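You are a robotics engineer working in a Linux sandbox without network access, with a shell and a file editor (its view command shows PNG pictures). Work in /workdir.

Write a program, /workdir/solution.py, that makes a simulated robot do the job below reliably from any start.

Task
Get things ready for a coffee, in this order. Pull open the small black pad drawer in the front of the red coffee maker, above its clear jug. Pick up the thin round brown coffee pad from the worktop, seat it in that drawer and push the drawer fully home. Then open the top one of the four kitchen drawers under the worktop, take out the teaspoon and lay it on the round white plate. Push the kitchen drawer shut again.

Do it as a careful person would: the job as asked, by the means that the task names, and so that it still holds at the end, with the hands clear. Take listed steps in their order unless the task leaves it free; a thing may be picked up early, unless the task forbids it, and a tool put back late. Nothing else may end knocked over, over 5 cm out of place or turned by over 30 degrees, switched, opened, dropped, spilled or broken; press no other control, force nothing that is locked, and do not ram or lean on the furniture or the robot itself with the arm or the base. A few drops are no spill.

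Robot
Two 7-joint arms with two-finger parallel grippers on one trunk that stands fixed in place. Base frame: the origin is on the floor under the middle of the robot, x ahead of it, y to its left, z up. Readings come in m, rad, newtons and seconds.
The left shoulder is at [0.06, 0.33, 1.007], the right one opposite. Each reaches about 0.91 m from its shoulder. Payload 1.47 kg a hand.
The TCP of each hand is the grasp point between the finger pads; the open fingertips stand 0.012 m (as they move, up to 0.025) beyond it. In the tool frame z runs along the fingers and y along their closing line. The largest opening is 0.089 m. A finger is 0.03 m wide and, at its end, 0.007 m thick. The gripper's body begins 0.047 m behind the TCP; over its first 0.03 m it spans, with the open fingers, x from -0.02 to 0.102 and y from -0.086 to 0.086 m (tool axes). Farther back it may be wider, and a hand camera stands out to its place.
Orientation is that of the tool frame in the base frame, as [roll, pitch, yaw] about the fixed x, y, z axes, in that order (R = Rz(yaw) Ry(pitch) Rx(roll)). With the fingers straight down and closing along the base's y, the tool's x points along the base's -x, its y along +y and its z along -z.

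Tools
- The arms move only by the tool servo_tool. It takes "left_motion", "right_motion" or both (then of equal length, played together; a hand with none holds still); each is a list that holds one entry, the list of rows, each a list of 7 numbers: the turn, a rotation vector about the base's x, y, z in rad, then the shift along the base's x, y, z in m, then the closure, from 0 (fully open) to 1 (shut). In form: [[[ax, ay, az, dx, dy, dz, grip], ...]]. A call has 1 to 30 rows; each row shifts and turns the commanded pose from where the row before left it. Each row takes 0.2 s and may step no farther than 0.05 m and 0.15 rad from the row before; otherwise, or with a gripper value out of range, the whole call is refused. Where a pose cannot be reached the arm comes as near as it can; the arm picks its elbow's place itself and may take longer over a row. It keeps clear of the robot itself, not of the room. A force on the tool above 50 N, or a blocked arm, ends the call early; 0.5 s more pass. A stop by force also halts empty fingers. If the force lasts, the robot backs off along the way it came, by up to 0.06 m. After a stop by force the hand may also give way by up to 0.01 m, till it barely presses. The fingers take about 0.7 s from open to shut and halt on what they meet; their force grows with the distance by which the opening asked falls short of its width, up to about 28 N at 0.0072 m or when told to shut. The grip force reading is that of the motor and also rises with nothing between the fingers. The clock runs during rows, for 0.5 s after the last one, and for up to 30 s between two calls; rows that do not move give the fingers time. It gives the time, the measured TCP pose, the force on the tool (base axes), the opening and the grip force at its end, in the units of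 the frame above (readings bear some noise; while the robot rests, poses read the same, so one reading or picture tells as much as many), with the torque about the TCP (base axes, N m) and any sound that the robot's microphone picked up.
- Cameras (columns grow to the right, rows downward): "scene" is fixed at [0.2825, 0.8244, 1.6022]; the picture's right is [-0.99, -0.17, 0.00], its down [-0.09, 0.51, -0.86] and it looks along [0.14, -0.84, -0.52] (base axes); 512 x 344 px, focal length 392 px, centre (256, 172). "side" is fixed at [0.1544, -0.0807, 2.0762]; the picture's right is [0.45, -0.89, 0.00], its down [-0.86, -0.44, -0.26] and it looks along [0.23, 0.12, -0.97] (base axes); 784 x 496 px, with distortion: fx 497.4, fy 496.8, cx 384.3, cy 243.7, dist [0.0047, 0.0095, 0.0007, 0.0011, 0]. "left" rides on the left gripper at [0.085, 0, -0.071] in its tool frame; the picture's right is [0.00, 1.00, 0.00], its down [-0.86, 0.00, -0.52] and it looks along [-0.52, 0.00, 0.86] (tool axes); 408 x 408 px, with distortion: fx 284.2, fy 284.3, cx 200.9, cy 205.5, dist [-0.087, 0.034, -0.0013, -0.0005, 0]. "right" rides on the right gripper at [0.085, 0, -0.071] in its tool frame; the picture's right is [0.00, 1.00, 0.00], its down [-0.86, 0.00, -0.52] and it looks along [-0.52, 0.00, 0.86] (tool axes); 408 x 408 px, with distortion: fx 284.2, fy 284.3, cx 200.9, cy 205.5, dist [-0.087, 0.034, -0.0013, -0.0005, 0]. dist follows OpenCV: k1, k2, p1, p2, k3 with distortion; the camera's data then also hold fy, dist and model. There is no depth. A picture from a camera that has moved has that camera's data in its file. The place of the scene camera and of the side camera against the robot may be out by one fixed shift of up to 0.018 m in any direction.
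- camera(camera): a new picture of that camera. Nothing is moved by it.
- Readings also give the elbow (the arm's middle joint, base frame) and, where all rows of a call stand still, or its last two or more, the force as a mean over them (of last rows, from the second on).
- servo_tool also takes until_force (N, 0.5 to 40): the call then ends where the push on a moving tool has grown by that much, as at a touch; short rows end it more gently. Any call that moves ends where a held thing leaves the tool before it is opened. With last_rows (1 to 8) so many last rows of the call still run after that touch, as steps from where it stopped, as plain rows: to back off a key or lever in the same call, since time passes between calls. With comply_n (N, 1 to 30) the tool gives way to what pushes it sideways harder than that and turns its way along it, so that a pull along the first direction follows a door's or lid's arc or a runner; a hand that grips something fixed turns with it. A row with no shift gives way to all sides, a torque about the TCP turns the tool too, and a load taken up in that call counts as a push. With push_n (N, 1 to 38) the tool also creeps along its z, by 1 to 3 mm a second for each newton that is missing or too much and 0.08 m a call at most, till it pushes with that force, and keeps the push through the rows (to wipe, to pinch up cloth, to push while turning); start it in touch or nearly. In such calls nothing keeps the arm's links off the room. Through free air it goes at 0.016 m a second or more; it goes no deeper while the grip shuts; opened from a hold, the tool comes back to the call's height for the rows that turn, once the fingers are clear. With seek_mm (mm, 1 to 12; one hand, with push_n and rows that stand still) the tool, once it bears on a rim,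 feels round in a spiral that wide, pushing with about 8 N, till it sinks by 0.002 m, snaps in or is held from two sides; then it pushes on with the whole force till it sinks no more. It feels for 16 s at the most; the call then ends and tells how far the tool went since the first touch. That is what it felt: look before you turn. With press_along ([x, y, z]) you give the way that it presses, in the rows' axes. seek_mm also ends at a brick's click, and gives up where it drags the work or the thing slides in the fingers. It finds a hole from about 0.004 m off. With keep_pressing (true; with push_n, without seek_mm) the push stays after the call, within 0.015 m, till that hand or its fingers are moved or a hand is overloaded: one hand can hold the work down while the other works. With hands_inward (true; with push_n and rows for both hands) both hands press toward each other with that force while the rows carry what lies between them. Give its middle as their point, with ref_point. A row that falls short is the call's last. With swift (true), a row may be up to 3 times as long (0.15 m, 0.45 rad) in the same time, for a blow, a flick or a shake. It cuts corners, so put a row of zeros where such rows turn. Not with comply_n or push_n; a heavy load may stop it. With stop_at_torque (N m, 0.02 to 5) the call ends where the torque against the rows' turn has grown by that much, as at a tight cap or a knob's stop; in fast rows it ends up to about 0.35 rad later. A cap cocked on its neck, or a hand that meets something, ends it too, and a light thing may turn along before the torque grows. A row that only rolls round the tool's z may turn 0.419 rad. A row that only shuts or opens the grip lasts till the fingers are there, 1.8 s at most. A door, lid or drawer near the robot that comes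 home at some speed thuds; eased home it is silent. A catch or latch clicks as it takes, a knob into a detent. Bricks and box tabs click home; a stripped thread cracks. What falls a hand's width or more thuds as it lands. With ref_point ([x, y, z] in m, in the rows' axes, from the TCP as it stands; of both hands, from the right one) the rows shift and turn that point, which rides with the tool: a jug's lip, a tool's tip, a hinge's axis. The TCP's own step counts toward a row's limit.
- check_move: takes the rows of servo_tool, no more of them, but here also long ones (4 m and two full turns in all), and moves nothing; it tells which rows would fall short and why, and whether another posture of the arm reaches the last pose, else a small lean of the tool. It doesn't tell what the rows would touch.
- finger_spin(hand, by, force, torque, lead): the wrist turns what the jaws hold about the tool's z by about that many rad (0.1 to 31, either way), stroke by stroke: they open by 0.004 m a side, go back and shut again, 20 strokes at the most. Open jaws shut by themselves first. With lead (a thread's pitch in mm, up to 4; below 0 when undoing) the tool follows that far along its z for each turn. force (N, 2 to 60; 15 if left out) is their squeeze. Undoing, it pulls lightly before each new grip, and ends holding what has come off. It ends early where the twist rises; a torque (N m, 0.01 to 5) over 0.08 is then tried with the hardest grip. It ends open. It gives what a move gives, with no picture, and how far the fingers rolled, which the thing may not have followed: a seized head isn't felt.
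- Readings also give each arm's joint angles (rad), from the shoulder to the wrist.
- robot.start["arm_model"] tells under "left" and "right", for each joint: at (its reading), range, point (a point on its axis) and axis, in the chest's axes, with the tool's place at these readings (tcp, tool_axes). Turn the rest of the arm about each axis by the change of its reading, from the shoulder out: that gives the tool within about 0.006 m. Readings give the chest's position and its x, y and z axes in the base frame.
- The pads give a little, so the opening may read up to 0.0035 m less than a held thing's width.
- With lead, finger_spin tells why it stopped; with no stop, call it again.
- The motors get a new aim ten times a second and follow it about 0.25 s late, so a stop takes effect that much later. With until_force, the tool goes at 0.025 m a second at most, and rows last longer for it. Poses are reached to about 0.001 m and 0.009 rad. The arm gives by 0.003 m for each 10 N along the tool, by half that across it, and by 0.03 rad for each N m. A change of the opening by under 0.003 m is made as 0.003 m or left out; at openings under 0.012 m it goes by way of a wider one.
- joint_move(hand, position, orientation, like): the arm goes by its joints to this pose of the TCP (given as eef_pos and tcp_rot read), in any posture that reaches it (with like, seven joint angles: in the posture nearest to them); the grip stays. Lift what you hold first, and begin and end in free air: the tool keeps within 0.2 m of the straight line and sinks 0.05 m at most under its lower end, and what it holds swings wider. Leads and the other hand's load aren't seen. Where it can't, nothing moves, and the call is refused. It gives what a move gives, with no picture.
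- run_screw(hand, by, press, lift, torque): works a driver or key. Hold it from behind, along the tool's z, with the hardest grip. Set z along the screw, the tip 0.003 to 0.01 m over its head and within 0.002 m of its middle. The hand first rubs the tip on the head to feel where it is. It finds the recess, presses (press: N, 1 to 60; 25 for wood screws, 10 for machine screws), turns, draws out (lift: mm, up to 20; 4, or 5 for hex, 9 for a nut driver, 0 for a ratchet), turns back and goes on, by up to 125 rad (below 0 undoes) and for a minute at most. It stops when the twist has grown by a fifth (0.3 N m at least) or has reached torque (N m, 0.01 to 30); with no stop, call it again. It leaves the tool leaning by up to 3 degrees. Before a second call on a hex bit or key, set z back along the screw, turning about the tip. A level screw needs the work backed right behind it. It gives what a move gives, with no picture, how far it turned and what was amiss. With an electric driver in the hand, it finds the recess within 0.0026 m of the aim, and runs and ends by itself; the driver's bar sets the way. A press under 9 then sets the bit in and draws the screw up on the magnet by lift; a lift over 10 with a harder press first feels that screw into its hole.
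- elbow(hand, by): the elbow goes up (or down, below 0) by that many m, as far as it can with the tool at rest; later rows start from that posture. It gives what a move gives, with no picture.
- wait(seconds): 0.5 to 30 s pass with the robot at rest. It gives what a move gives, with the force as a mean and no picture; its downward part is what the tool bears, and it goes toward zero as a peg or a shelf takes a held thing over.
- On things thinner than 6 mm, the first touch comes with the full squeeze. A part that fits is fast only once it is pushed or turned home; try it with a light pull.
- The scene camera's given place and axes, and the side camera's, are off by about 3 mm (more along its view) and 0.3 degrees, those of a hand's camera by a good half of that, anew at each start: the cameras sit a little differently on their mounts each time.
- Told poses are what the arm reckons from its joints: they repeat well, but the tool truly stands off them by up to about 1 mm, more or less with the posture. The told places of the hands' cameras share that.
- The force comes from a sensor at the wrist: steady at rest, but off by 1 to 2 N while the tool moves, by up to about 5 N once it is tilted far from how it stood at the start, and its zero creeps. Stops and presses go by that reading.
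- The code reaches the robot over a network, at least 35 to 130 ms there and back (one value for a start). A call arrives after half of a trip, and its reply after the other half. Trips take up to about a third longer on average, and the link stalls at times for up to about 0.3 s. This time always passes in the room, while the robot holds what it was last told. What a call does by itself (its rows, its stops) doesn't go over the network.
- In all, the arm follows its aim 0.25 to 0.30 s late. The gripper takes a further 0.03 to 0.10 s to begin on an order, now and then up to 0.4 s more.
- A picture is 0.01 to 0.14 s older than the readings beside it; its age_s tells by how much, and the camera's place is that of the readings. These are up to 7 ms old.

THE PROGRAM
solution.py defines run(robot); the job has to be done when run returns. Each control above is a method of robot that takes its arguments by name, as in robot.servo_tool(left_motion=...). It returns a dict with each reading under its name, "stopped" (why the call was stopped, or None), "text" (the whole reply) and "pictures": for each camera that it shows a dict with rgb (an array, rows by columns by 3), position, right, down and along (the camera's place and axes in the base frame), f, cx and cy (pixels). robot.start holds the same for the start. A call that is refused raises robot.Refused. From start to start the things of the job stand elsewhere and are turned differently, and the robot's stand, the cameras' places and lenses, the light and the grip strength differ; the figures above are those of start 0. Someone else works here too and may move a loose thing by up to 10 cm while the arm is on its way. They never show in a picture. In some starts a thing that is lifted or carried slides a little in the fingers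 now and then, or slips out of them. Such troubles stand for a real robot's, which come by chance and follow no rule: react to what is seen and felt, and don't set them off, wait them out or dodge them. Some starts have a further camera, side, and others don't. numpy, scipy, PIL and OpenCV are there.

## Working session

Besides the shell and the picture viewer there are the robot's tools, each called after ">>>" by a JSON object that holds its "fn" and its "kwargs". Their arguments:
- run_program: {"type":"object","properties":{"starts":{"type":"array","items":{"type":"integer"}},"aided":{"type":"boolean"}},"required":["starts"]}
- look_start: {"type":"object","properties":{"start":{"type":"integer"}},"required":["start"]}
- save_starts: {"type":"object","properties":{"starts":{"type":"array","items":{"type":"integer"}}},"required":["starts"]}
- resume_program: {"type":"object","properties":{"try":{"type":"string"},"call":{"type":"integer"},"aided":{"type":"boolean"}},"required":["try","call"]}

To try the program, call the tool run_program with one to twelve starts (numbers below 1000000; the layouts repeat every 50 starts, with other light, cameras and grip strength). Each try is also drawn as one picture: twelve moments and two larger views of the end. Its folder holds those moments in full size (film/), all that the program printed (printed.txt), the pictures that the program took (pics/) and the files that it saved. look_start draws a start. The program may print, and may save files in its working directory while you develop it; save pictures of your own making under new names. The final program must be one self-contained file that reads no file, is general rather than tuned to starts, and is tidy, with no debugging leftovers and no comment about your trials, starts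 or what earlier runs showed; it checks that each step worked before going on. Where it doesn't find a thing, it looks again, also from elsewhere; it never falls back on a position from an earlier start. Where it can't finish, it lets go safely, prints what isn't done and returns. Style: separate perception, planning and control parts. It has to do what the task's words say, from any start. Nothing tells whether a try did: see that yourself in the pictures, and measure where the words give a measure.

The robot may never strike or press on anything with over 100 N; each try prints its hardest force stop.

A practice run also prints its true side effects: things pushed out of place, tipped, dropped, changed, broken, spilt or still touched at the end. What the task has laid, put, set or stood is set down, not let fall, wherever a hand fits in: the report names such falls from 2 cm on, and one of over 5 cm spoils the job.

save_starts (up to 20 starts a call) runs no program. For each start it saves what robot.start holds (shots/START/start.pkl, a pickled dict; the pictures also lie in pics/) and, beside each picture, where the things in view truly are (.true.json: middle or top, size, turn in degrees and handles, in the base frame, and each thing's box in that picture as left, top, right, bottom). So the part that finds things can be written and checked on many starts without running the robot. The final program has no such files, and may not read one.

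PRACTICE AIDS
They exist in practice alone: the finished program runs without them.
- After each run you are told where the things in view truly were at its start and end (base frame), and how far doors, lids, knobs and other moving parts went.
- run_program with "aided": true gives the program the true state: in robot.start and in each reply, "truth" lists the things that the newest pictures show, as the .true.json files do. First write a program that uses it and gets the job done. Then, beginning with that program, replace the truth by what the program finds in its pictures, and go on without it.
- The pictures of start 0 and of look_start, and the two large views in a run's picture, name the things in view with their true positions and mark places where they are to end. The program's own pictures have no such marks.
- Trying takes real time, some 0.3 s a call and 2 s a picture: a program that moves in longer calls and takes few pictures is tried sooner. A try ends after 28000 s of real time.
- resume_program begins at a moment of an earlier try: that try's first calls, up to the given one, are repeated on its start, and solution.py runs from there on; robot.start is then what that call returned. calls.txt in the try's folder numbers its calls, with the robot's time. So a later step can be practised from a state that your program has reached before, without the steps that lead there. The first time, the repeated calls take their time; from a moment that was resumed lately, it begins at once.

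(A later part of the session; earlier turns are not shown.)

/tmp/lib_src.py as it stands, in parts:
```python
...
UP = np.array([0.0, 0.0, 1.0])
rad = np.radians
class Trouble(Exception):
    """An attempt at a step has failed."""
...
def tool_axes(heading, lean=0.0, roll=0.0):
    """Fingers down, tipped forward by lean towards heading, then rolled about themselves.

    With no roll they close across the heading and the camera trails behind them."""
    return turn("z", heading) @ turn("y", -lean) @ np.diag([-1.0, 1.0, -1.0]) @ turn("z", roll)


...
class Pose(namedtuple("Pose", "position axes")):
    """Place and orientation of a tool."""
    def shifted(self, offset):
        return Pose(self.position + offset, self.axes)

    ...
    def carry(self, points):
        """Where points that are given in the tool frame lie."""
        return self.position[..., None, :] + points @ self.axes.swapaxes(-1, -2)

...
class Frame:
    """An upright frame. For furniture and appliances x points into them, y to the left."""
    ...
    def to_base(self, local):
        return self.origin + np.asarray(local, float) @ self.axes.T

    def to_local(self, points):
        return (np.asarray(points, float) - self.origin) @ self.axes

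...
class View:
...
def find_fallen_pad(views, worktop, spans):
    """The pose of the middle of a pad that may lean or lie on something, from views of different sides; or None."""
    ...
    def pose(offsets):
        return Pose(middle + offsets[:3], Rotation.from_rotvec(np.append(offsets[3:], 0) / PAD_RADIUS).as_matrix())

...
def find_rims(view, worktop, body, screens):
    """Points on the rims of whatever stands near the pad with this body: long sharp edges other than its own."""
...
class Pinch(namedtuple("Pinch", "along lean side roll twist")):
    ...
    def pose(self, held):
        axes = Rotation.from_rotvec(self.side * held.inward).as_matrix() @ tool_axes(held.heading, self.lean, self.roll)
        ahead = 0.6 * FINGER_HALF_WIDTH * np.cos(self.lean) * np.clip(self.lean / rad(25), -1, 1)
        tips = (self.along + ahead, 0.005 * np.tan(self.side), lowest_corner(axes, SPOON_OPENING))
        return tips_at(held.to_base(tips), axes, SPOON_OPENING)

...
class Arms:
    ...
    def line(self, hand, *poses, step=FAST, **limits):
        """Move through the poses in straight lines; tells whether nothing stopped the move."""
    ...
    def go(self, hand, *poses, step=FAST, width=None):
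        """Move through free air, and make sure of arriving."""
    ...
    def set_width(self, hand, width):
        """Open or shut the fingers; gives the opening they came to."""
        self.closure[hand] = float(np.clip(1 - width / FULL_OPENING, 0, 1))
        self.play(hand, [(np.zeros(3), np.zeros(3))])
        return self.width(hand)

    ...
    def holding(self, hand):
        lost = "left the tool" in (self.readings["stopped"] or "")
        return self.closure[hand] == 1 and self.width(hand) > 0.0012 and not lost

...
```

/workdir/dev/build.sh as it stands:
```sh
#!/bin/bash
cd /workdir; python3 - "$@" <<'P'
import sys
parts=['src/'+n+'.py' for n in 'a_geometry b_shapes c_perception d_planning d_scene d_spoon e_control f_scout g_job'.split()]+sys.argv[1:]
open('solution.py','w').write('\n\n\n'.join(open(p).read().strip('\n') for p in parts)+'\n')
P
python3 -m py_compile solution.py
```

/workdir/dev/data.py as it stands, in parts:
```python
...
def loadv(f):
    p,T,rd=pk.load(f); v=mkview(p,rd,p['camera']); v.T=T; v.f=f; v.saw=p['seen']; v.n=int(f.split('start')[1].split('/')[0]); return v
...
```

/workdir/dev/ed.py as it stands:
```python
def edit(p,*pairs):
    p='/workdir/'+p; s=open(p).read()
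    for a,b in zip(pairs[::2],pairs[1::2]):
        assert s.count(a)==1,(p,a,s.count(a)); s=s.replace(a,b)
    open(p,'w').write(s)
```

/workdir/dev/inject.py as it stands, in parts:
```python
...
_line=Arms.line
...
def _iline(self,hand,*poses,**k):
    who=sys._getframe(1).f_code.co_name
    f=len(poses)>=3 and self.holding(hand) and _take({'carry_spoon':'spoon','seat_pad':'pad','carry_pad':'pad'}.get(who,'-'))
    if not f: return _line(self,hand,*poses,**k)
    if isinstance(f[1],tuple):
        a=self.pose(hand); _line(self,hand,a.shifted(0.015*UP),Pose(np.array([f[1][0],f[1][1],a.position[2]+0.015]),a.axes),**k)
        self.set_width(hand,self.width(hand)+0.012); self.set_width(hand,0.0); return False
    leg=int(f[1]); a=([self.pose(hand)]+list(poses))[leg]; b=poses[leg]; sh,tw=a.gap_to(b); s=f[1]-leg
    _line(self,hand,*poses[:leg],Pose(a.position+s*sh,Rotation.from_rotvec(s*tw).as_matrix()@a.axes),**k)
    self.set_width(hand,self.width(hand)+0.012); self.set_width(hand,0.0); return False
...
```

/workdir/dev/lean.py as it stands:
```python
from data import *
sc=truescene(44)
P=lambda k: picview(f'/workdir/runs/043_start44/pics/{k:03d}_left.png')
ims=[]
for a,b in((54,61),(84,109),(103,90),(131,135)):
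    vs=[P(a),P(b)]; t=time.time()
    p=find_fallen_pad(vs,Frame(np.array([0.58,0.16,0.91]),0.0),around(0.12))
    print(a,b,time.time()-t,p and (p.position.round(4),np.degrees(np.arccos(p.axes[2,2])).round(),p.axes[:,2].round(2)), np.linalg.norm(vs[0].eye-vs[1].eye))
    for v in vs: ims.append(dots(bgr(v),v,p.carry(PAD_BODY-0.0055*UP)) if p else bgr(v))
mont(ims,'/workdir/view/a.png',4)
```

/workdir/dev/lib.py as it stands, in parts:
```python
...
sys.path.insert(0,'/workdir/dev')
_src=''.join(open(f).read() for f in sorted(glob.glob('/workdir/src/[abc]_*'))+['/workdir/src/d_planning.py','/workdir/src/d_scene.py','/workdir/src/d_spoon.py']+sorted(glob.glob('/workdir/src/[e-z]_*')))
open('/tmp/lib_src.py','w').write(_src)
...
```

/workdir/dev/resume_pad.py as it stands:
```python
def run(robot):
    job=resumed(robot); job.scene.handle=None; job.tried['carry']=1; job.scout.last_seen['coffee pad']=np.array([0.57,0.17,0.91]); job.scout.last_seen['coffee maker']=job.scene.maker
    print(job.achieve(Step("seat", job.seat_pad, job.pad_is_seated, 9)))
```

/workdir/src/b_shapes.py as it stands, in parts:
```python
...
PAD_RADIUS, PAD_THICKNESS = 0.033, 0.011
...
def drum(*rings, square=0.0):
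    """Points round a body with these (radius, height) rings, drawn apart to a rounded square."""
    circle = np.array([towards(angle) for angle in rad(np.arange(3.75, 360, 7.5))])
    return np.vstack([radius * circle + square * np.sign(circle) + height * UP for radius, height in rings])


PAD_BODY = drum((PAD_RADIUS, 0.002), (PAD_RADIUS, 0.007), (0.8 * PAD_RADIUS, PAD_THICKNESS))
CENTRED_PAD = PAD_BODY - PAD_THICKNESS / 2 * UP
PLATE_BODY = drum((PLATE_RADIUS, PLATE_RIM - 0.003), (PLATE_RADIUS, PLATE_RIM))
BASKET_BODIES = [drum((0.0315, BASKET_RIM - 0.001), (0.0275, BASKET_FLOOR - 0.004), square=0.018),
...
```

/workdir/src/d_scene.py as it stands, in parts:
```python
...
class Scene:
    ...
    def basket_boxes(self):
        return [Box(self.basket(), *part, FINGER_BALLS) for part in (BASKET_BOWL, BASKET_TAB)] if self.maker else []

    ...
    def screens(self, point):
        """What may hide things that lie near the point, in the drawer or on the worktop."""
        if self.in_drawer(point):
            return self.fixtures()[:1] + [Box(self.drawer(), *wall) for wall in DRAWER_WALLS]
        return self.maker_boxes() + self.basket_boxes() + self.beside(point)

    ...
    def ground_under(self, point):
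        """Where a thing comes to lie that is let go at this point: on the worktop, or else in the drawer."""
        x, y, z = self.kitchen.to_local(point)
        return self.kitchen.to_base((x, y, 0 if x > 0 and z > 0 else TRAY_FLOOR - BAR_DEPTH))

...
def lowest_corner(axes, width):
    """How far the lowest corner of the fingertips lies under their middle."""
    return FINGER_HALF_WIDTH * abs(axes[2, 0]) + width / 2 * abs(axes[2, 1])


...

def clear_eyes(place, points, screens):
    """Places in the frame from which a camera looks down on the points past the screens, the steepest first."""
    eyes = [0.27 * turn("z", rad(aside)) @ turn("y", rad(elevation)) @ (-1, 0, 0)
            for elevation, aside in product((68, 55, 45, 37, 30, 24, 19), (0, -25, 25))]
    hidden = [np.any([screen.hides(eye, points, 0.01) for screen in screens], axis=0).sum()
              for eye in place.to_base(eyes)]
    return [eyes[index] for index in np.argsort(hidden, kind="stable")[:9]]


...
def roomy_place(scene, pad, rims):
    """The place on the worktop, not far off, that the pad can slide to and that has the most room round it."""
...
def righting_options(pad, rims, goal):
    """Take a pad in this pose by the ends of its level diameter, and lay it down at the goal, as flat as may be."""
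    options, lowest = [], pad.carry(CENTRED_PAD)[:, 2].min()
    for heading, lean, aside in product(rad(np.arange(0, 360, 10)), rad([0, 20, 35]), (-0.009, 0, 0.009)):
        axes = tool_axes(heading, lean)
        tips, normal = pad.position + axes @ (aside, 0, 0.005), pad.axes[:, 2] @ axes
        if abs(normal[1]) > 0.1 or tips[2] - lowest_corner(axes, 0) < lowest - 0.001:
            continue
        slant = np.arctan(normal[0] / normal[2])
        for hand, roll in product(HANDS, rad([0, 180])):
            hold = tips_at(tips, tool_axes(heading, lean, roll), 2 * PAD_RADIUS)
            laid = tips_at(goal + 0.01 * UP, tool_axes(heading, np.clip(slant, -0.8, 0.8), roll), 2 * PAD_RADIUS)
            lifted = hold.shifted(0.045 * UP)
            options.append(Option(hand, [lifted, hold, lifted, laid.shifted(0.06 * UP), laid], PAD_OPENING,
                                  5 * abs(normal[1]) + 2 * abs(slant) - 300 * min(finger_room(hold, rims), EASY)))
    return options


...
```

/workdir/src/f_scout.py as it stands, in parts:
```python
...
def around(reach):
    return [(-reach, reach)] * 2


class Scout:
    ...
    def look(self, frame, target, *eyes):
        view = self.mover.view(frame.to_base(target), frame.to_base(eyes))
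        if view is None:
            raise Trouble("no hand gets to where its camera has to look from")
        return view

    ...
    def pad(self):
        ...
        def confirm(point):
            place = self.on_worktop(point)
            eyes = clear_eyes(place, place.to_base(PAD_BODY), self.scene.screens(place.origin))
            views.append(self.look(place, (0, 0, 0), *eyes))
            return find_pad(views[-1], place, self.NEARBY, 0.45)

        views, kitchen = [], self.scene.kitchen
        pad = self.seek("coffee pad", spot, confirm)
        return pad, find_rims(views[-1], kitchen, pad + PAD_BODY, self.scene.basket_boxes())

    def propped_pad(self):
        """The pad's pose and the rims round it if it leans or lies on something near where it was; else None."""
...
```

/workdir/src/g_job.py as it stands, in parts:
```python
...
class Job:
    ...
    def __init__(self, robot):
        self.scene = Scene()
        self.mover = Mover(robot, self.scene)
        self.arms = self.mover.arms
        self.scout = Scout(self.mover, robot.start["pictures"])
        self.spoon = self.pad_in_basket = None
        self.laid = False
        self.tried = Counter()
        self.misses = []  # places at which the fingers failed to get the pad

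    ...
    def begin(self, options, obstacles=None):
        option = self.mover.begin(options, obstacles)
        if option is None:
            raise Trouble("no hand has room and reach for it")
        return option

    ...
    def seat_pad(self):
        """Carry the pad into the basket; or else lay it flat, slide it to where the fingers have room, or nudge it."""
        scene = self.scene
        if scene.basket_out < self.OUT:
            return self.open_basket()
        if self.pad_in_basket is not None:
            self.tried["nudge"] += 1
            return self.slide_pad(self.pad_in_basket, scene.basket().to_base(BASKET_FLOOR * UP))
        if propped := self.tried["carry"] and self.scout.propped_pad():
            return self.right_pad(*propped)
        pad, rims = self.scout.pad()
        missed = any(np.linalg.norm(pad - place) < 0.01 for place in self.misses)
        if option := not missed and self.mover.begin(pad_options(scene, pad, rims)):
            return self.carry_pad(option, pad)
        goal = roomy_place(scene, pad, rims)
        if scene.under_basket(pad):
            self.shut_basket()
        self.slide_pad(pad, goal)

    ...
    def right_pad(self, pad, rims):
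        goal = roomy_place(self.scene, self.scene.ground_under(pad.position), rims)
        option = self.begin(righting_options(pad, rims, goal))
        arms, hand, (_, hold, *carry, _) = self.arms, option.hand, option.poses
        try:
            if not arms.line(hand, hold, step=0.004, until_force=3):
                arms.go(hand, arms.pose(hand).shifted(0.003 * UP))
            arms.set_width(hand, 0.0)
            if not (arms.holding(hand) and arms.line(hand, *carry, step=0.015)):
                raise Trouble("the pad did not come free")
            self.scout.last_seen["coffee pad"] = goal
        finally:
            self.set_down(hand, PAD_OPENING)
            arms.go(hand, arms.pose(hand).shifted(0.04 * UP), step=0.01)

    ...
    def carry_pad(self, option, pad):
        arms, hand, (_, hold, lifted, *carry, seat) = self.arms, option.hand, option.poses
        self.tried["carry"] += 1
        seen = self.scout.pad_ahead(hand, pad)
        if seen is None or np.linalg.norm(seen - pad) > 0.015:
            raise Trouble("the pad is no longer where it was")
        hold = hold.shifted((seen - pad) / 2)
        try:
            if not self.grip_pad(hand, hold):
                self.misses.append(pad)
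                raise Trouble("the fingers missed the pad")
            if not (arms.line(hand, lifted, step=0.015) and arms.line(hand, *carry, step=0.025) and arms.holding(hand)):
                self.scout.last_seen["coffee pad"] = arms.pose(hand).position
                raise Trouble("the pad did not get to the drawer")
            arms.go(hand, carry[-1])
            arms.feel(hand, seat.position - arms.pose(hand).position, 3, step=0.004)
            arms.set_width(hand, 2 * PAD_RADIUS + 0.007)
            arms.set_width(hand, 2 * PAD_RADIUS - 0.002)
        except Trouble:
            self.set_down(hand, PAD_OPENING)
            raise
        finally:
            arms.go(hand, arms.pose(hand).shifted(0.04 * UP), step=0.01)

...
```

View /workdir/view/a.png

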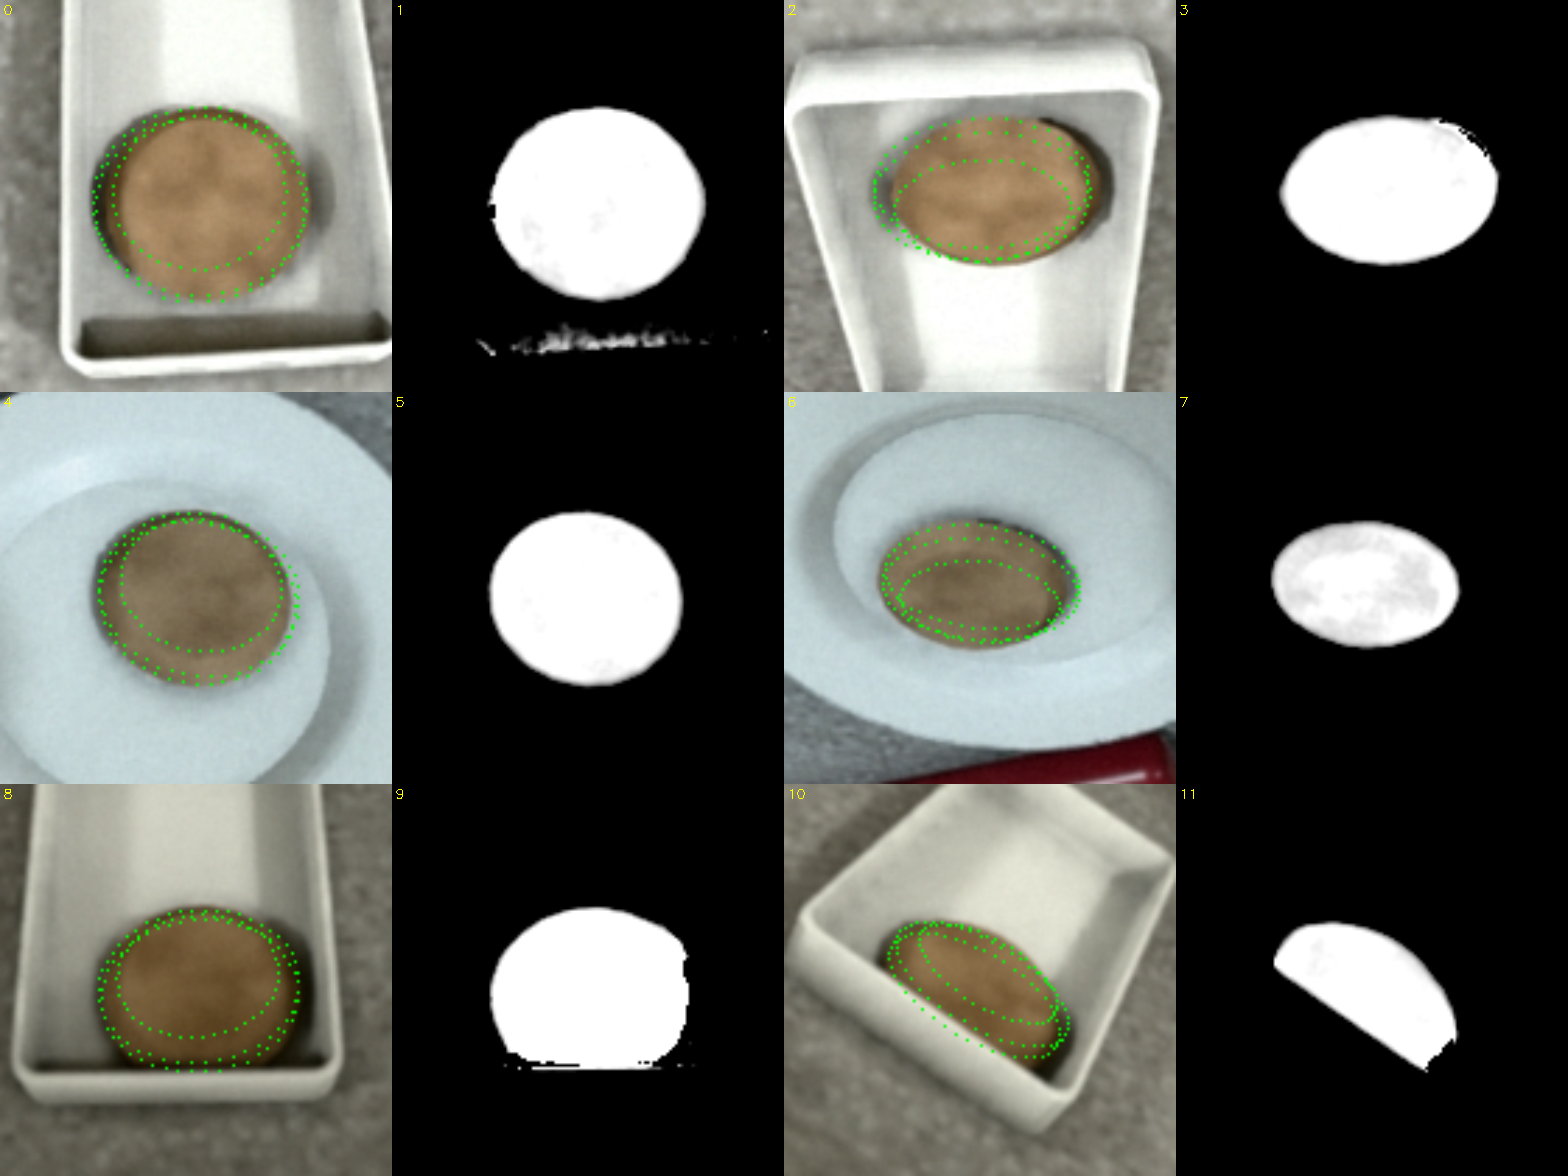

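```bash
cd /workdir; python - <<'E'
import sys; sys.path.insert(0,'dev')
from ed import edit
edit('src/b_shapes.py',
'''CENTRED_PAD = PAD_BODY - PAD_THICKNESS / 2 * UP
''','''CENTRED_PAD = drum((0.75 * PAD_RADIUS, -PAD_THICKNESS / 2), (PAD_RADIUS, 0), (0.75 * PAD_RADIUS, PAD_THICKNESS / 2))
''')
edit('src/d_scene.py',
'''def clear_eyes(place, points, screens):''','''def clear_eyes(place, points, screens, asides=(0, -25, 25)):''',
'''product((68, 55, 45, 37, 30, 24, 19), (0, -25, 25))]''','''product((68, 55, 45, 37, 30, 24, 19), asides)]''',
'''    for heading, lean, aside in product(rad(np.arange(0, 360, 10)), rad([0, 20, 35]), (-0.009, 0, 0.009)):
        axes = tool_axes(heading, lean)
        tips, normal = pad.position + axes @ (aside, 0, 0.005), pad.axes[:, 2] @ axes
        if abs(normal[1]) > 0.1 or tips[2] - lowest_corner(axes, 0) < lowest - 0.001:
            continue
        slant = np.arctan(normal[0] / normal[2])
''','''    for heading, lean, aside in product(rad(np.arange(0, 360, 10)), rad([0, 20, 35]), (-0.009, 0, 0.009)):
        axes = tool_axes(heading, lean)
        tips, normal = pad.position + axes @ (aside, 0, 0.007), pad.axes[:, 2] @ axes
        if abs(normal[1]) > 0.1 or tips[2] - lowest_corner(axes, 0) < lowest - 0.002:
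            continue
        slant = np.arctan(normal[0] / normal[2])
''')
edit('src/f_scout.py',
'''        eyes = clear_eyes(place, place.to_base(PAD_BODY), self.scene.screens(place.origin))
        with suppress(Trouble):
            first = self.look(place, (0, 0, 0), *eyes)
            others = [eye for eye in eyes if np.linalg.norm(place.to_base(eye) - first.eye) > 0.1]
            pad = find_fallen_pad([first, self.look(place, (0, 0, 0), *others)], place, self.NEARBY)
            if pad and place.to_local(pad.carry(CENTRED_PAD))[:, 2].max() > PAD_THICKNESS + 0.009:
                return pad, find_rims(first, self.scene.kitchen, pad.carry(CENTRED_PAD), self.scene.basket_boxes())
''','''        eyes = partial(clear_eyes, place, place.to_base(PAD_BODY), self.scene.screens(place.origin))
        with suppress(Trouble):
            views = [self.look(place, (0, 0, 0), *eyes(side * np.array([60, 85, 35]))) for side in (1, -1)]
            pad = find_fallen_pad(views, place, self.NEARBY)
            if pad and place.to_local(body := pad.carry(CENTRED_PAD))[:, 2].max() > PAD_THICKNESS + 0.014:
                return pad, find_rims(views[0], self.scene.kitchen, body, self.scene.basket_boxes())
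''')
edit('src/g_job.py',
'''        self.spoon = self.pad_in_basket = None
''','''        self.spoon = self.pad_in_basket = self.pad_taken_at = None
''',
'''        if propped := self.tried["carry"] and self.scout.propped_pad():
''','''        if propped := self.pad_taken_at is not None and self.tried["righting"] < 3 and self.scout.propped_pad():
''',
'''        goal = roomy_place(self.scene, self.scene.ground_under(pad.position), rims)
        option = self.begin(righting_options(pad, rims, goal))
''','''        """Lay a pad that has slipped and is propped on something back where it was taken from."""
        self.tried["righting"] += 1
        option = self.begin(righting_options(pad, rims, self.pad_taken_at))
''',
'''            if not arms.line(hand, hold, step=0.004, until_force=3):
                arms.go(hand, arms.pose(hand).shifted(0.003 * UP))
            arms.set_width(hand, 0.0)
            if not (arms.holding(hand) and arms.line(hand, *carry, step=0.015)):
                raise Trouble("the pad did not come free")
            self.scout.last_seen["coffee pad"] = goal
''','''            if not arms.line(hand, hold, step=0.004, until_force=3):
                arms.go(hand, arms.pose(hand).shifted(0.004 * UP))
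            if arms.pose(hand).position[2] < hold.position[2] + 0.009:
                arms.set_width(hand, 0.0)
            if not (arms.holding(hand) and arms.line(hand, *carry, step=0.015)):
                raise Trouble("the pad did not come free")
            self.scout.last_seen["coffee pad"] = self.pad_taken_at
''',
'''        self.tried["carry"] += 1
''','',
'''                raise Trouble("the fingers missed the pad")
''','''                raise Trouble("the fingers missed the pad")
            if self.pad_taken_at is None:
                self.pad_taken_at = pad
''')
edit('dev/resume_pad.py',"job.tried['carry']=1","job.pad_taken_at=np.array([0.574,0.128,0.91])")
E
cat > dev/lean3.py <<'E'
from data import *
for run in sorted(glob.glob('/workdir/runs/'+sys.argv[1]+'*')):
    fs=sorted(glob.glob(f'{run}/*proppedpad.pkl'))
    for k in range(0,min(len(fs),6)-1,2):
        vs=[loadv(f) for f in fs[k:k+2]]; t=vs[1].T['coffee pad']
        p=find_fallen_pad(vs,Frame(np.array([*t['centre'][:2],0.91]),0.0),around(0.12))
        print(run[-12:],k,p and (np.round(1000*(p.position-t['centre'])),round(np.degrees(np.arccos(p.axes[2,2]))),round(1000*(p.carry(CENTRED_PAD)[:,2].max()-0.91))),t['tilt'],t['centre'][2])
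E
python dev/lean3.py 050; python dev/lean.py
```

```text
050_start144 0 (array([0., 1., 0.]), 2, 12) 0 0.915
050_start144 2 (array([-1.,  1.,  1.]), 2, 16) 0 0.919
050_start194 0 (array([ 1., -3.,  5.]), 30, 43) 28 0.931
050_start194 2 (array([ 1., -2.,  5.]), 5, 22) 180 0.919
050_start194 4 (array([ 0., -2.,  5.]), 5, 22) 180 0.919
050_start244 0 (array([ 1.,  1., -1.]), 2, 15) 0 0.92
050_start244 2 (array([-2.,  2.,  2.]), 6, 20) 0 0.92
050_start244 4 (array([-1.,  1.,  1.]), 5, 19) 0 0.92
050_start294 0 (array([-1.,  1.,  0.]), 0, 33) 0 0.937
050_start294 2 (array([ 2.,  0., -5.]), 1, 6) 0 0.915
050_start344 0 (array([ 1., -1.,  4.]), 10, 23) 0 0.919
050_start344 2 (array([ 1., -1.,  5.]), 12, 24) 0 0.919
050_start344 4 (array([ 1., -1.,  4.]), 11, 23) 0 0.919
050_start394 0 (array([ 1.,  1., -2.]), 0, 8) 0 0.915
54 61 0.2642638683319092 (array([0.5733, 0.1279, 0.915 ]), np.float64(1.0), array([0.01, 0.01, 1.  ])) 0.1614654761860876
84 109 0.37494421005249023 (array([0.5719, 0.1801, 0.9294]), np.float64(36.0), array([-0.  , -0.59,  0.81])) 0.17038209999879686
103 90 0.3604106903076172 (array([0.5721, 0.1792, 0.9287]), np.float64(35.0), array([-0.  , -0.58,  0.82])) 0.16866063559704736
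131 135 0.32909393310546875 (array([0.5761, 0.1798, 0.9424]), np.float64(90.0), array([ 0., -1., -0.])) 0.058308318445998784
```

```bash
cd /workdir; python - <<'E'
import sys; sys.path.insert(0,'dev')
from ed import edit
edit('dev/inject.py',
'''_line(self,hand,a.shifted(0.015*UP),Pose(''','''_line(self,hand,a.shifted(0.015*UP),*[Pose(np.array([f[1][2],y,a.position[2]+0.015]),a.axes) for y in (a.position[1],f[1][1]) if len(f[1])>2],Pose(''')
E
cat > dev/table.py <<'E'
PO=('padonly',)
TABLE={194:[('pad',(0.6,0.215)),PO],344:[('pad',(0.54,0.24)),PO],444:[('pad',(0.6,0.195)),PO],494:[('pad',(0.6,0.28)),PO],97:[('pad',(0.628,-0.28,0.46)),PO],147:[('pad',(0.6,-0.23,0.46)),PO]}
E
dev/build.sh dev/hooks2.py dev/table.py dev/inject.py
```

```text
(no output)
```

>>> {"fn": "run_program", "kwargs": {"starts": [194,344,444,494,97,147], "aided": true}}

```text
start 194: the program ran to its end; ended at 235 s after 172 calls; force stops 0; side effects: none; picture: runs/051_start194/film.png
truly, at the start (base frame, m): coffee maker pad drawer middle [0.764, 0.0, 1.09], slid to -0.0 (shut 0.0, open 0.115); coffee pad middle [0.574, 0.128, 0.915], turned 36.0 degrees; coffee basket top [0.775, 0.0, 1.083], turned -90.0 degrees; top cooker side unit drawer middle [0.725, 0.193, 0.778], slid to 0.0 (shut 0.0, open 0.475); plate 2h top [0.554, -0.083, 0.915], turned 92.0 degrees; plate middle [0.554, -0.083, 0.921], turned 92.0 degrees
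truly, at the end (base frame, m): coffee maker pad drawer middle [0.764, -0.001, 1.09], slid to 0.0 (shut 0.0, open 0.115); coffee pad middle [0.775, -0.002, 1.089], turned 105.0 degrees; top cooker side unit drawer middle [0.725, 0.193, 0.778], slid to 0.0 (shut 0.0, open 0.475); plate 2h top [0.554, -0.083, 0.915], turned 92.0 degrees; plate middle [0.554, -0.083, 0.921], turned 92.0 degrees; coffee jug middle [0.754, -0.001, 0.992], turned -90.0 degrees; coffee pad dish middle [0.6, 0.25, 0.922], turned -90.0 degrees; coffee maker switch middle [0.727, -0.142, 0.943], turned to -10.0 degrees (shut -10.0, open 10.0); coffee maker middle [0.805, -0.059, 1.035], turned -90.0 degrees; coffee maker tank middle [0.836, -0.139, 1.01], turned -90.0 degrees
truly, parts that move: coffee maker pad drawer slides from 0 (shut) to 115 (open) mm: -0 at the start, -0 to 111.8 on the way, 0 at the end; top cooker side unit drawer slides from 0 (shut) to 475 (open) mm: 0 at the start, 0 to 0 on the way, 0 at the end; coffee maker switch turns from -10 (shut) to 10 (open) degrees: -10 at the start, -10 to -10 on the way, -10 at the end; egg boiler switch turns from -10 (shut) to 10 (open) degrees: -10 at the start, -10 to -10 on the way, -10 at the end; toaster browning dial turns from 0 (shut) to 250 (open) degrees: 100 at the start, 100 to 100 on the way, 100 at the end; toaster cancel button slides from 0 (shut) to 2 (open) mm: -0 at the start, -0 to -0 on the way, -0 at the end; toaster lever slides from 0 (shut) to 76 (open) mm: -0 at the start, -0 to -0 on the way, -0 at the end; coffee maker socket switch turns from -10 (shut) to 10 (open) degrees: 10 at the start, 10 to 10 on the way, 10 at the end
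Trying to seat: the pad is no longer where it was.
Trying to seat: the pad did not get to the drawer.
undone []

start 344: the program ran to its end; ended at 718 s after 522 calls; force stops 0; side effects: pad dish was pushed out of place; coffee was pushed out of place; pad dish was dropped, not set down; picture: runs/051_start344/film.png
truly, at the start (base frame, m): coffee maker pad drawer middle [0.764, 0.0, 1.09], slid to -0.0 (shut 0.0, open 0.115); coffee pad middle [0.574, 0.128, 0.915], turned 36.0 degrees; coffee basket top [0.775, 0.0, 1.083], turned -90.0 degrees; top cooker side unit drawer middle [0.725, 0.193, 0.778], slid to 0.0 (shut 0.0, open 0.475); plate 2h top [0.554, -0.083, 0.915], turned 92.0 degrees; plate middle [0.554, -0.083, 0.921], turned 92.0 degrees
truly, at the end (base frame, m): coffee maker pad drawer middle [0.844, -0.004, 1.09], slid to 0.0 (shut 0.0, open 0.115); coffee pad middle [0.501, -0.006, 0.937], turned -72.0 degrees; top cooker side unit drawer middle [0.725, 0.193, 0.778], slid to 0.0 (shut 0.0, open 0.475); plate 2h top [0.554, -0.083, 0.915], turned 92.0 degrees; plate middle [0.554, -0.083, 0.921], turned 92.0 degrees; coffee pad dish middle [0.697, 0.004, 0.934], turned 177.0 degrees; coffee jug middle [0.834, -0.004, 0.992], turned -91.0 degrees; coffee maker switch middle [0.804, -0.144, 0.943], turned to -10.0 degrees (shut -10.0, open 10.0); coffee maker middle [0.884, -0.063, 1.035], turned -91.0 degrees; coffee maker tank middle [0.913, -0.144, 1.01], turned -91.0 degrees
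truly, parts that move: coffee maker pad drawer slides from 0 (shut) to 115 (open) mm: -0 at the start, -0 to 115 on the way, 0 at the end; top cooker side unit drawer slides from 0 (shut) to 475 (open) mm: 0 at the start, 0 to 0 on the way, 0 at the end; coffee maker switch turns from -10 (shut) to 10 (open) degrees: -10 at the start, -10 to -10 on the way, -10 at the end; toaster browning dial turns from 0 (shut) to 250 (open) degrees: 100 at the start, 100 to 100 on the way, 100 at the end; toaster cancel button slides from 0 (shut) to 2 (open) mm: -0 at the start, -0 to -0 on the way, -0 at the end; toaster lever slides from 0 (shut) to 76 (open) mm: -0 at the start, -0 to -0 on the way, -0 at the end; coffee maker socket switch turns from -10 (shut) to 10 (open) degrees: 10 at the start, 10 to 10 on the way, 10 at the end; second cooker side unit drawer slides from 0 (shut) to 475 (open) mm: 0 at the start, 0 to 0 on the way, 0 at the end
Trying to seat: the pad did not get to the drawer.
undone []

start 444: the program ran to its end; ended at 266 s after 187 calls; force stops 0; side effects: none; picture: runs/051_start444/film.png
truly, at the start (base frame, m): coffee maker pad drawer middle [0.764, 0.0, 1.09], slid to -0.0 (shut 0.0, open 0.115); coffee pad middle [0.574, 0.128, 0.915], turned 36.0 degrees; coffee basket top [0.775, 0.0, 1.083], turned -90.0 degrees; top cooker side unit drawer middle [0.725, 0.193, 0.778], slid to 0.0 (shut 0.0, open 0.475); plate 2h top [0.554, -0.083, 0.915], turned 92.0 degrees; plate middle [0.554, -0.083, 0.921], turned 92.0 degrees
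truly, at the end (base frame, m): coffee maker pad drawer middle [0.764, 0.001, 1.09], slid to 0.0 (shut 0.0, open 0.115); coffee pad middle [0.779, 0.006, 1.089], turned 94.0 degrees; top cooker side unit drawer middle [0.725, 0.193, 0.778], slid to 0.0 (shut 0.0, open 0.475); plate 2h top [0.554, -0.083, 0.915], turned 92.0 degrees; plate middle [0.554, -0.083, 0.921], turned 92.0 degrees; coffee jug middle [0.754, 0.001, 0.992], turned -91.0 degrees; coffee pad dish middle [0.6, 0.25, 0.922], turned -90.0 degrees; coffee maker switch middle [0.724, -0.138, 0.943], turned to -10.0 degrees (shut -10.0, open 10.0); coffee maker middle [0.805, -0.057, 1.035], turned -91.0 degrees; coffee maker tank middle [0.834, -0.137, 1.01], turned -91.0 degrees
truly, parts that move: coffee maker pad drawer slides from 0 (shut) to 115 (open) mm: -0 at the start, -0 to 111.9 on the way, 0 at the end; top cooker side unit drawer slides from 0 (shut) to 475 (open) mm: 0 at the start, 0 to 0 on the way, 0 at the end; coffee maker switch turns from -10 (shut) to 10 (open) degrees: -10 at the start, -10 to -10 on the way, -10 at the end; toaster browning dial turns from 0 (shut) to 250 (open) degrees: 100 at the start, 100 to 100 on the way, 100 at the end; toaster lever slides from 0 (shut) to 76 (open) mm: -0 at the start, -0 to -0 on the way, -0 at the end; coffee maker socket switch turns from -10 (shut) to 10 (open) degrees: 10 at the start, 10 to 10 on the way, 10 at the end; second cooker side unit drawer slides from 0 (shut) to 475 (open) mm: 0 at the start, 0 to 0 on the way, 0 at the end; toaster cancel button slides from 0 (shut) to 2 (open) mm: -0 at the start, -0 to -0 on the way, -0 at the end
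Trying to seat: the pad did not get to the drawer.
Trying to seat: the pad did not get to the drawer.
undone []

start 494: the program ran to its end; ended at 224 s after 151 calls; force stops 0; side effects: none; picture: runs/051_start494/film.png
truly, at the start (base frame, m): coffee maker pad drawer middle [0.764, 0.0, 1.09], slid to -0.0 (shut 0.0, open 0.115); coffee pad middle [0.574, 0.128, 0.915], turned 36.0 degrees; coffee basket top [0.775, 0.0, 1.083], turned -90.0 degrees; top cooker side unit drawer middle [0.725, 0.193, 0.778], slid to 0.0 (shut 0.0, open 0.475); plate 2h top [0.554, -0.083, 0.915], turned 92.0 degrees; plate middle [0.554, -0.083, 0.921], turned 92.0 degrees
truly, at the end (base frame, m): coffee maker pad drawer middle [0.764, 0.0, 1.09], slid to 0.0 (shut 0.0, open 0.115); coffee pad middle [0.773, 0.001, 1.089], turned -28.0 degrees; top cooker side unit drawer middle [0.725, 0.193, 0.778], slid to 0.0 (shut 0.0, open 0.475); plate 2h top [0.554, -0.083, 0.915], turned 92.0 degrees; plate middle [0.554, -0.083, 0.921], turned 92.0 degrees; coffee jug middle [0.754, 0.0, 0.992], turned -90.0 degrees; coffee pad dish middle [0.6, 0.25, 0.922], turned -90.0 degrees; coffee maker switch middle [0.726, -0.14, 0.943], turned to -10.0 degrees (shut -10.0, open 10.0); coffee maker middle [0.805, -0.058, 1.035], turned -90.0 degrees; coffee maker tank middle [0.835, -0.138, 1.01], turned -90.0 degrees
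truly, parts that move: coffee maker pad drawer slides from 0 (shut) to 115 (open) mm: -0 at the start, -0 to 111.4 on the way, 0 at the end; top cooker side unit drawer slides from 0 (shut) to 475 (open) mm: 0 at the start, 0 to 0 on the way, 0 at the end; coffee maker switch turns from -10 (shut) to 10 (open) degrees: -10 at the start, -10 to -10 on the way, -10 at the end; toaster browning dial turns from 0 (shut) to 250 (open) degrees: 100 at the start, 100 to 100 on the way, 100 at the end; toaster lever slides from 0 (shut) to 76 (open) mm: -0 at the start, -0 to -0 on the way, -0 at the end; coffee maker socket switch turns from -10 (shut) to 10 (open) degrees: 10 at the start, 10 to 10 on the way, 10 at the end; second cooker side unit drawer slides from 0 (shut) to 475 (open) mm: 0 at the start, 0 to 0 on the way, 0 at the end; toaster cancel button slides from 0 (shut) to 2 (open) mm: -0 at the start, -0 to -0 on the way, -0 at the end
Trying to seat: the pad did not get to the drawer.
undone []

start 97: the program ran to its end; ended at 672 s after 534 calls; force stops 0; side effects: pad on the floor; pad was dropped, not set down; picture: runs/051_start97/film.png
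truly, at the start (base frame, m): coffee maker pad drawer middle [0.814, -0.05, 1.09], slid to -0.0 (shut 0.0, open 0.115); coffee pad middle [0.663, 0.071, 0.915], turned 163.0 degrees; coffee basket top [0.825, -0.05, 1.083], turned -90.0 degrees; top cooker side unit drawer middle [0.775, 0.143, 0.778], slid to 0.0 (shut 0.0, open 0.475); plate 2h top [0.628, -0.312, 0.915], turned 87.0 degrees
truly, at the end (base frame, m): coffee maker pad drawer middle [0.809, -0.049, 1.09], slid to 0.0038 (shut 0.0, open 0.115); coffee pad middle [0.454, 0.031, 0.005], turned 152.0 degrees; top cooker side unit drawer middle [0.775, 0.143, 0.778], slid to 0.0 (shut 0.0, open 0.475); plate 2h top [0.628, -0.312, 0.915], turned 87.0 degrees; coffee jug middle [0.803, -0.049, 0.992], turned -90.0 degrees; coffee pad dish middle [0.65, 0.2, 0.922], turned -90.0 degrees; coffee maker switch middle [0.774, -0.189, 0.943], turned to -10.0 degrees (shut -10.0, open 10.0); coffee maker middle [0.854, -0.107, 1.035], turned -90.0 degrees; plate middle [0.628, -0.312, 0.921], turned 87.0 degrees; coffee maker tank middle [0.884, -0.187, 1.01], turned -90.0 degrees
truly, parts that move: coffee maker pad drawer slides from 0 (shut) to 115 (open) mm: -0 at the start, -0 to 108.8 on the way, 3.8 at the end; top cooker side unit drawer slides from 0 (shut) to 475 (open) mm: 0 at the start, 0 to 0 on the way, 0 at the end; coffee maker switch turns from -10 (shut) to 10 (open) degrees: -10 at the start, -10 to -10 on the way, -10 at the end; toaster browning dial turns from 0 (shut) to 250 (open) degrees: 100 at the start, 100 to 100 on the way, 100 at the end; coffee maker socket switch turns from -10 (shut) to 10 (open) degrees: 10 at the start, 10 to 10 on the way, 10 at the end; toaster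 cancel button slides from 0 (shut) to 2 (open) mm: -0 at the start, -0 to -0 on the way, -0 at the end; toaster lever slides from 0 (shut) to 76 (open) mm: -0 at the start, -0 to -0 on the way, -0 at the end; second cooker side unit drawer slides from 0 (shut) to 475 (open) mm: 0 at the start, 0 to 0 on the way, 0 at the end
Trying to seat: the pad is no longer where it was.
Trying to seat: the pad did not get to the drawer.
Trying to seat: the coffee pad is nowhere to be seen.
Trying to seat: the coffee pad is nowhere to be seen.
Trying to seat: the coffee pad is nowhere to be seen.
Trying to seat: the coffee pad is nowhere to be seen.
Trying to seat: the coffee pad is nowhere to be seen.
Trying to seat: the coffee pad is nowhere to be seen.
Trying to seat: the coffee pad is nowhere to be seen.
undone []

start 147: the program ran to its end; ended at 169 s after 124 calls; force stops 0; side effects: none; picture: runs/051_start147/film.png
truly, at the start (base frame, m): coffee maker pad drawer middle [0.814, -0.05, 1.09], slid to -0.0 (shut 0.0, open 0.115); coffee pad middle [0.663, 0.071, 0.915], turned 163.0 degrees; coffee basket top [0.825, -0.05, 1.083], turned -90.0 degrees; top cooker side unit drawer middle [0.775, 0.143, 0.778], slid to 0.0 (shut 0.0, open 0.475); plate 2h top [0.628, -0.312, 0.915], turned 87.0 degrees
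truly, at the end (base frame, m): coffee maker pad drawer middle [0.814, -0.051, 1.09], slid to 0.0 (shut 0.0, open 0.115); coffee pad middle [0.825, -0.052, 1.089], turned 140.0 degrees; top cooker side unit drawer middle [0.775, 0.143, 0.778], slid to 0.0 (shut 0.0, open 0.475); plate 2h top [0.628, -0.312, 0.915], turned 87.0 degrees; coffee jug middle [0.804, -0.051, 0.992], turned -90.0 degrees; coffee pad dish middle [0.65, 0.2, 0.922], turned -90.0 degrees; coffee maker switch middle [0.776, -0.191, 0.943], turned to -10.0 degrees (shut -10.0, open 10.0); coffee maker middle [0.855, -0.108, 1.035], turned -90.0 degrees; plate middle [0.628, -0.312, 0.921], turned 87.0 degrees; coffee maker tank middle [0.886, -0.189, 1.01], turned -90.0 degrees
truly, parts that move: coffee maker pad drawer slides from 0 (shut) to 115 (open) mm: -0 at the start, -0 to 111.4 on the way, 0 at the end; top cooker side unit drawer slides from 0 (shut) to 475 (open) mm: 0 at the start, 0 to 0 on the way, 0 at the end; coffee maker switch turns from -10 (shut) to 10 (open) degrees: -10 at the start, -10 to -10 on the way, -10 at the end; toaster browning dial turns from 0 (shut) to 250 (open) degrees: 100 at the start, 100 to 100 on the way, 100 at the end; coffee maker socket switch turns from -10 (shut) to 10 (open) degrees: 10 at the start, 10 to 10 on the way, 10 at the end; toaster lever slides from 0 (shut) to 76 (open) mm: -0 at the start, -0 to -0 on the way, -0 at the end; second cooker side unit drawer slides from 0 (shut) to 475 (open) mm: 0 at the start, 0 to 0 on the way, 0 at the end; egg boiler switch turns from -10 (shut) to 10 (open) degrees: -10 at the start, -10 to -10 on the way, -10 at the end
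Trying to seat: the pad did not get to the drawer.
undone []
```

```bash
cd /workdir; for d in runs/051*; do echo $d; grep -E "INJECT|PROPPED|PAD err|!|NOPLAN|SLIDE|stopped" $d/log.txt | cut -c1-130; done
```

```text
runs/051_start147
  INJECT ('padonly',)
  PAD err [0, 1, -5] at [136, 117, 0]
  INJECT ('pad', (0.6, -0.23, 0.46))
     carry_pad l t 78.7 p [658, 70, 981] F [0.2, -0.1, -0.2] w 0.052 stopped in row 1 (left hand): the held thing left the tool; t
  PROPPED None true [137, 117, 5] tilt 0
  PAD err [0, 0, -5] at [137, 116, 0]
runs/051_start194
  INJECT ('padonly',)
  PAD err [1, -4, -4] at [93, 50, 0]
  PAD err [0, -4, -4] at [147, 64, 0]
  INJECT ('pad', (0.6, 0.215))
  PROPPED ([1, -5, -1], 27) true [122, 154, 19] tilt 25
  PROPPED None true [146, 68, 4] tilt 0
  PAD err [0, -3, -4] at [147, 65, 0]
runs/051_start344
  INJECT ('padonly',)
  PAD err [-2, 1, -4] at [93, 87, 0]
  INJECT ('pad', (0.54, 0.24))
  PROPPED None true [73, 197, 8] tilt 0
  PAD err [2, 1, -8] at [74, 198, 0]
  NOPLAN seat_pad 8
  SLIDEPAD [74, 198, 0] [30, 10, 0]
  PROPPED None true [89, 201, 8] tilt 0
  PAD err [-1, 1, -8] at [87, 203, 0]
  NOPLAN seat_pad 0
  SLIDEPAD [87, 203, 0] [30, 10, 0]
  PROPPED None true [105, 205, 8] tilt 0
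  PAD err [1, 0, -8] at [106, 206, 0]
  NOPLAN seat_pad 0
  SLIDEPAD [106, 206, 0] [30, 10, 0]
  PROPPED None true [121, 209, 8] tilt 0
  PAD err [1, 1, -8] at [123, 210, 0]
  NOPLAN seat_pad 8
  SLIDEPAD [123, 210, 0] [30, 10, 0]
  PROPPED None true [138, 214, 8] tilt 0
  PAD err [2, 1, -8] at [140, 215, 0]
  NOPLAN seat_pad 0
  SLIDEPAD [140, 215, 0] [30, 10, 0]
  PROPPED None true [163, 219, 8] tilt 0
  PAD err [-2, 2, -8] at [162, 221, 0]
  SLIDEPAD [202, -58, 173] [-14, 19, 0]
  ! maker the coffee maker is nowhere to be seen
  ! basket the coffee maker is nowhere to be seen
  SLIDEPAD [202, -58, 173] [-12, 16, 0]
  ! maker the coffee maker is nowhere to be seen
  ! basket the coffee maker is nowhere to be seen
runs/051_start444
  INJECT ('padonly',)
  PAD err [0, 3, -5] at [93, 57, 0]
  INJECT ('pad', (0.6, 0.195))
  PROPPED ([0, 3, -1], 33) true [119, 105, 18] tilt 32
  PROPPED None true [94, 65, 5] tilt 0
  PAD err [0, 3, -5] at [95, 69, 0]
     carry_pad l t 178.8 p [576, 160, 1020] F [0.1, 0.2, 0.2] w 0.0 stopped in row 4 (left hand): the held thing left the tool; th
  PROPPED None true [100, 93, 5] tilt 0
  PAD err [0, 3, -5] at [101, 96, 0]
runs/051_start494
  INJECT ('padonly',)
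  PAD err [-1, 1, -4] at [93, 95, 0]
  INJECT ('pad', (0.6, 0.28))
  PROPPED ([-1, 1, 0], 29) true [118, 244, 20] tilt 27
  PROPPED None true [93, 105, 4] tilt 0
  PAD err [-1, 1, -4] at [92, 106, 0]
runs/051_start97
  INJECT ('padonly',)
  PAD err [1, 2, -7] at [134, 77, 0]
  PAD err [1, 3, -7] at [195, 102, 0]
  INJECT ('pad', (0.628, -0.28, 0.46))
     carry_pad l t 105.3 p [461, 19, 994] F [0.0, 0.0, -0.3] w 0.0 stopped in row 16 (left hand): the held thing left the tool; th
  PROPPED None true [-76, 36, -903] tilt 0
  ! pad the coffee pad is nowhere to be seen
  PROPPED None true [-76, 36, -903] tilt 0
  ! pad the coffee pad is nowhere to be seen
  PROPPED None true [-76, 36, -903] tilt 0
  ! pad the coffee pad is nowhere to be seen
  PROPPED None true [-76, 36, -903] tilt 0
  ! pad the coffee pad is nowhere to be seen
  PROPPED None true [-76, 36, -903] tilt 0
  ! pad the coffee pad is nowhere to be seen
  PROPPED None true [-76, 36, -903] tilt 0
  ! pad the coffee pad is nowhere to be seen
  PROPPED None true [-76, 36, -903] tilt 0
  ! pad the coffee pad is nowhere to be seen
```

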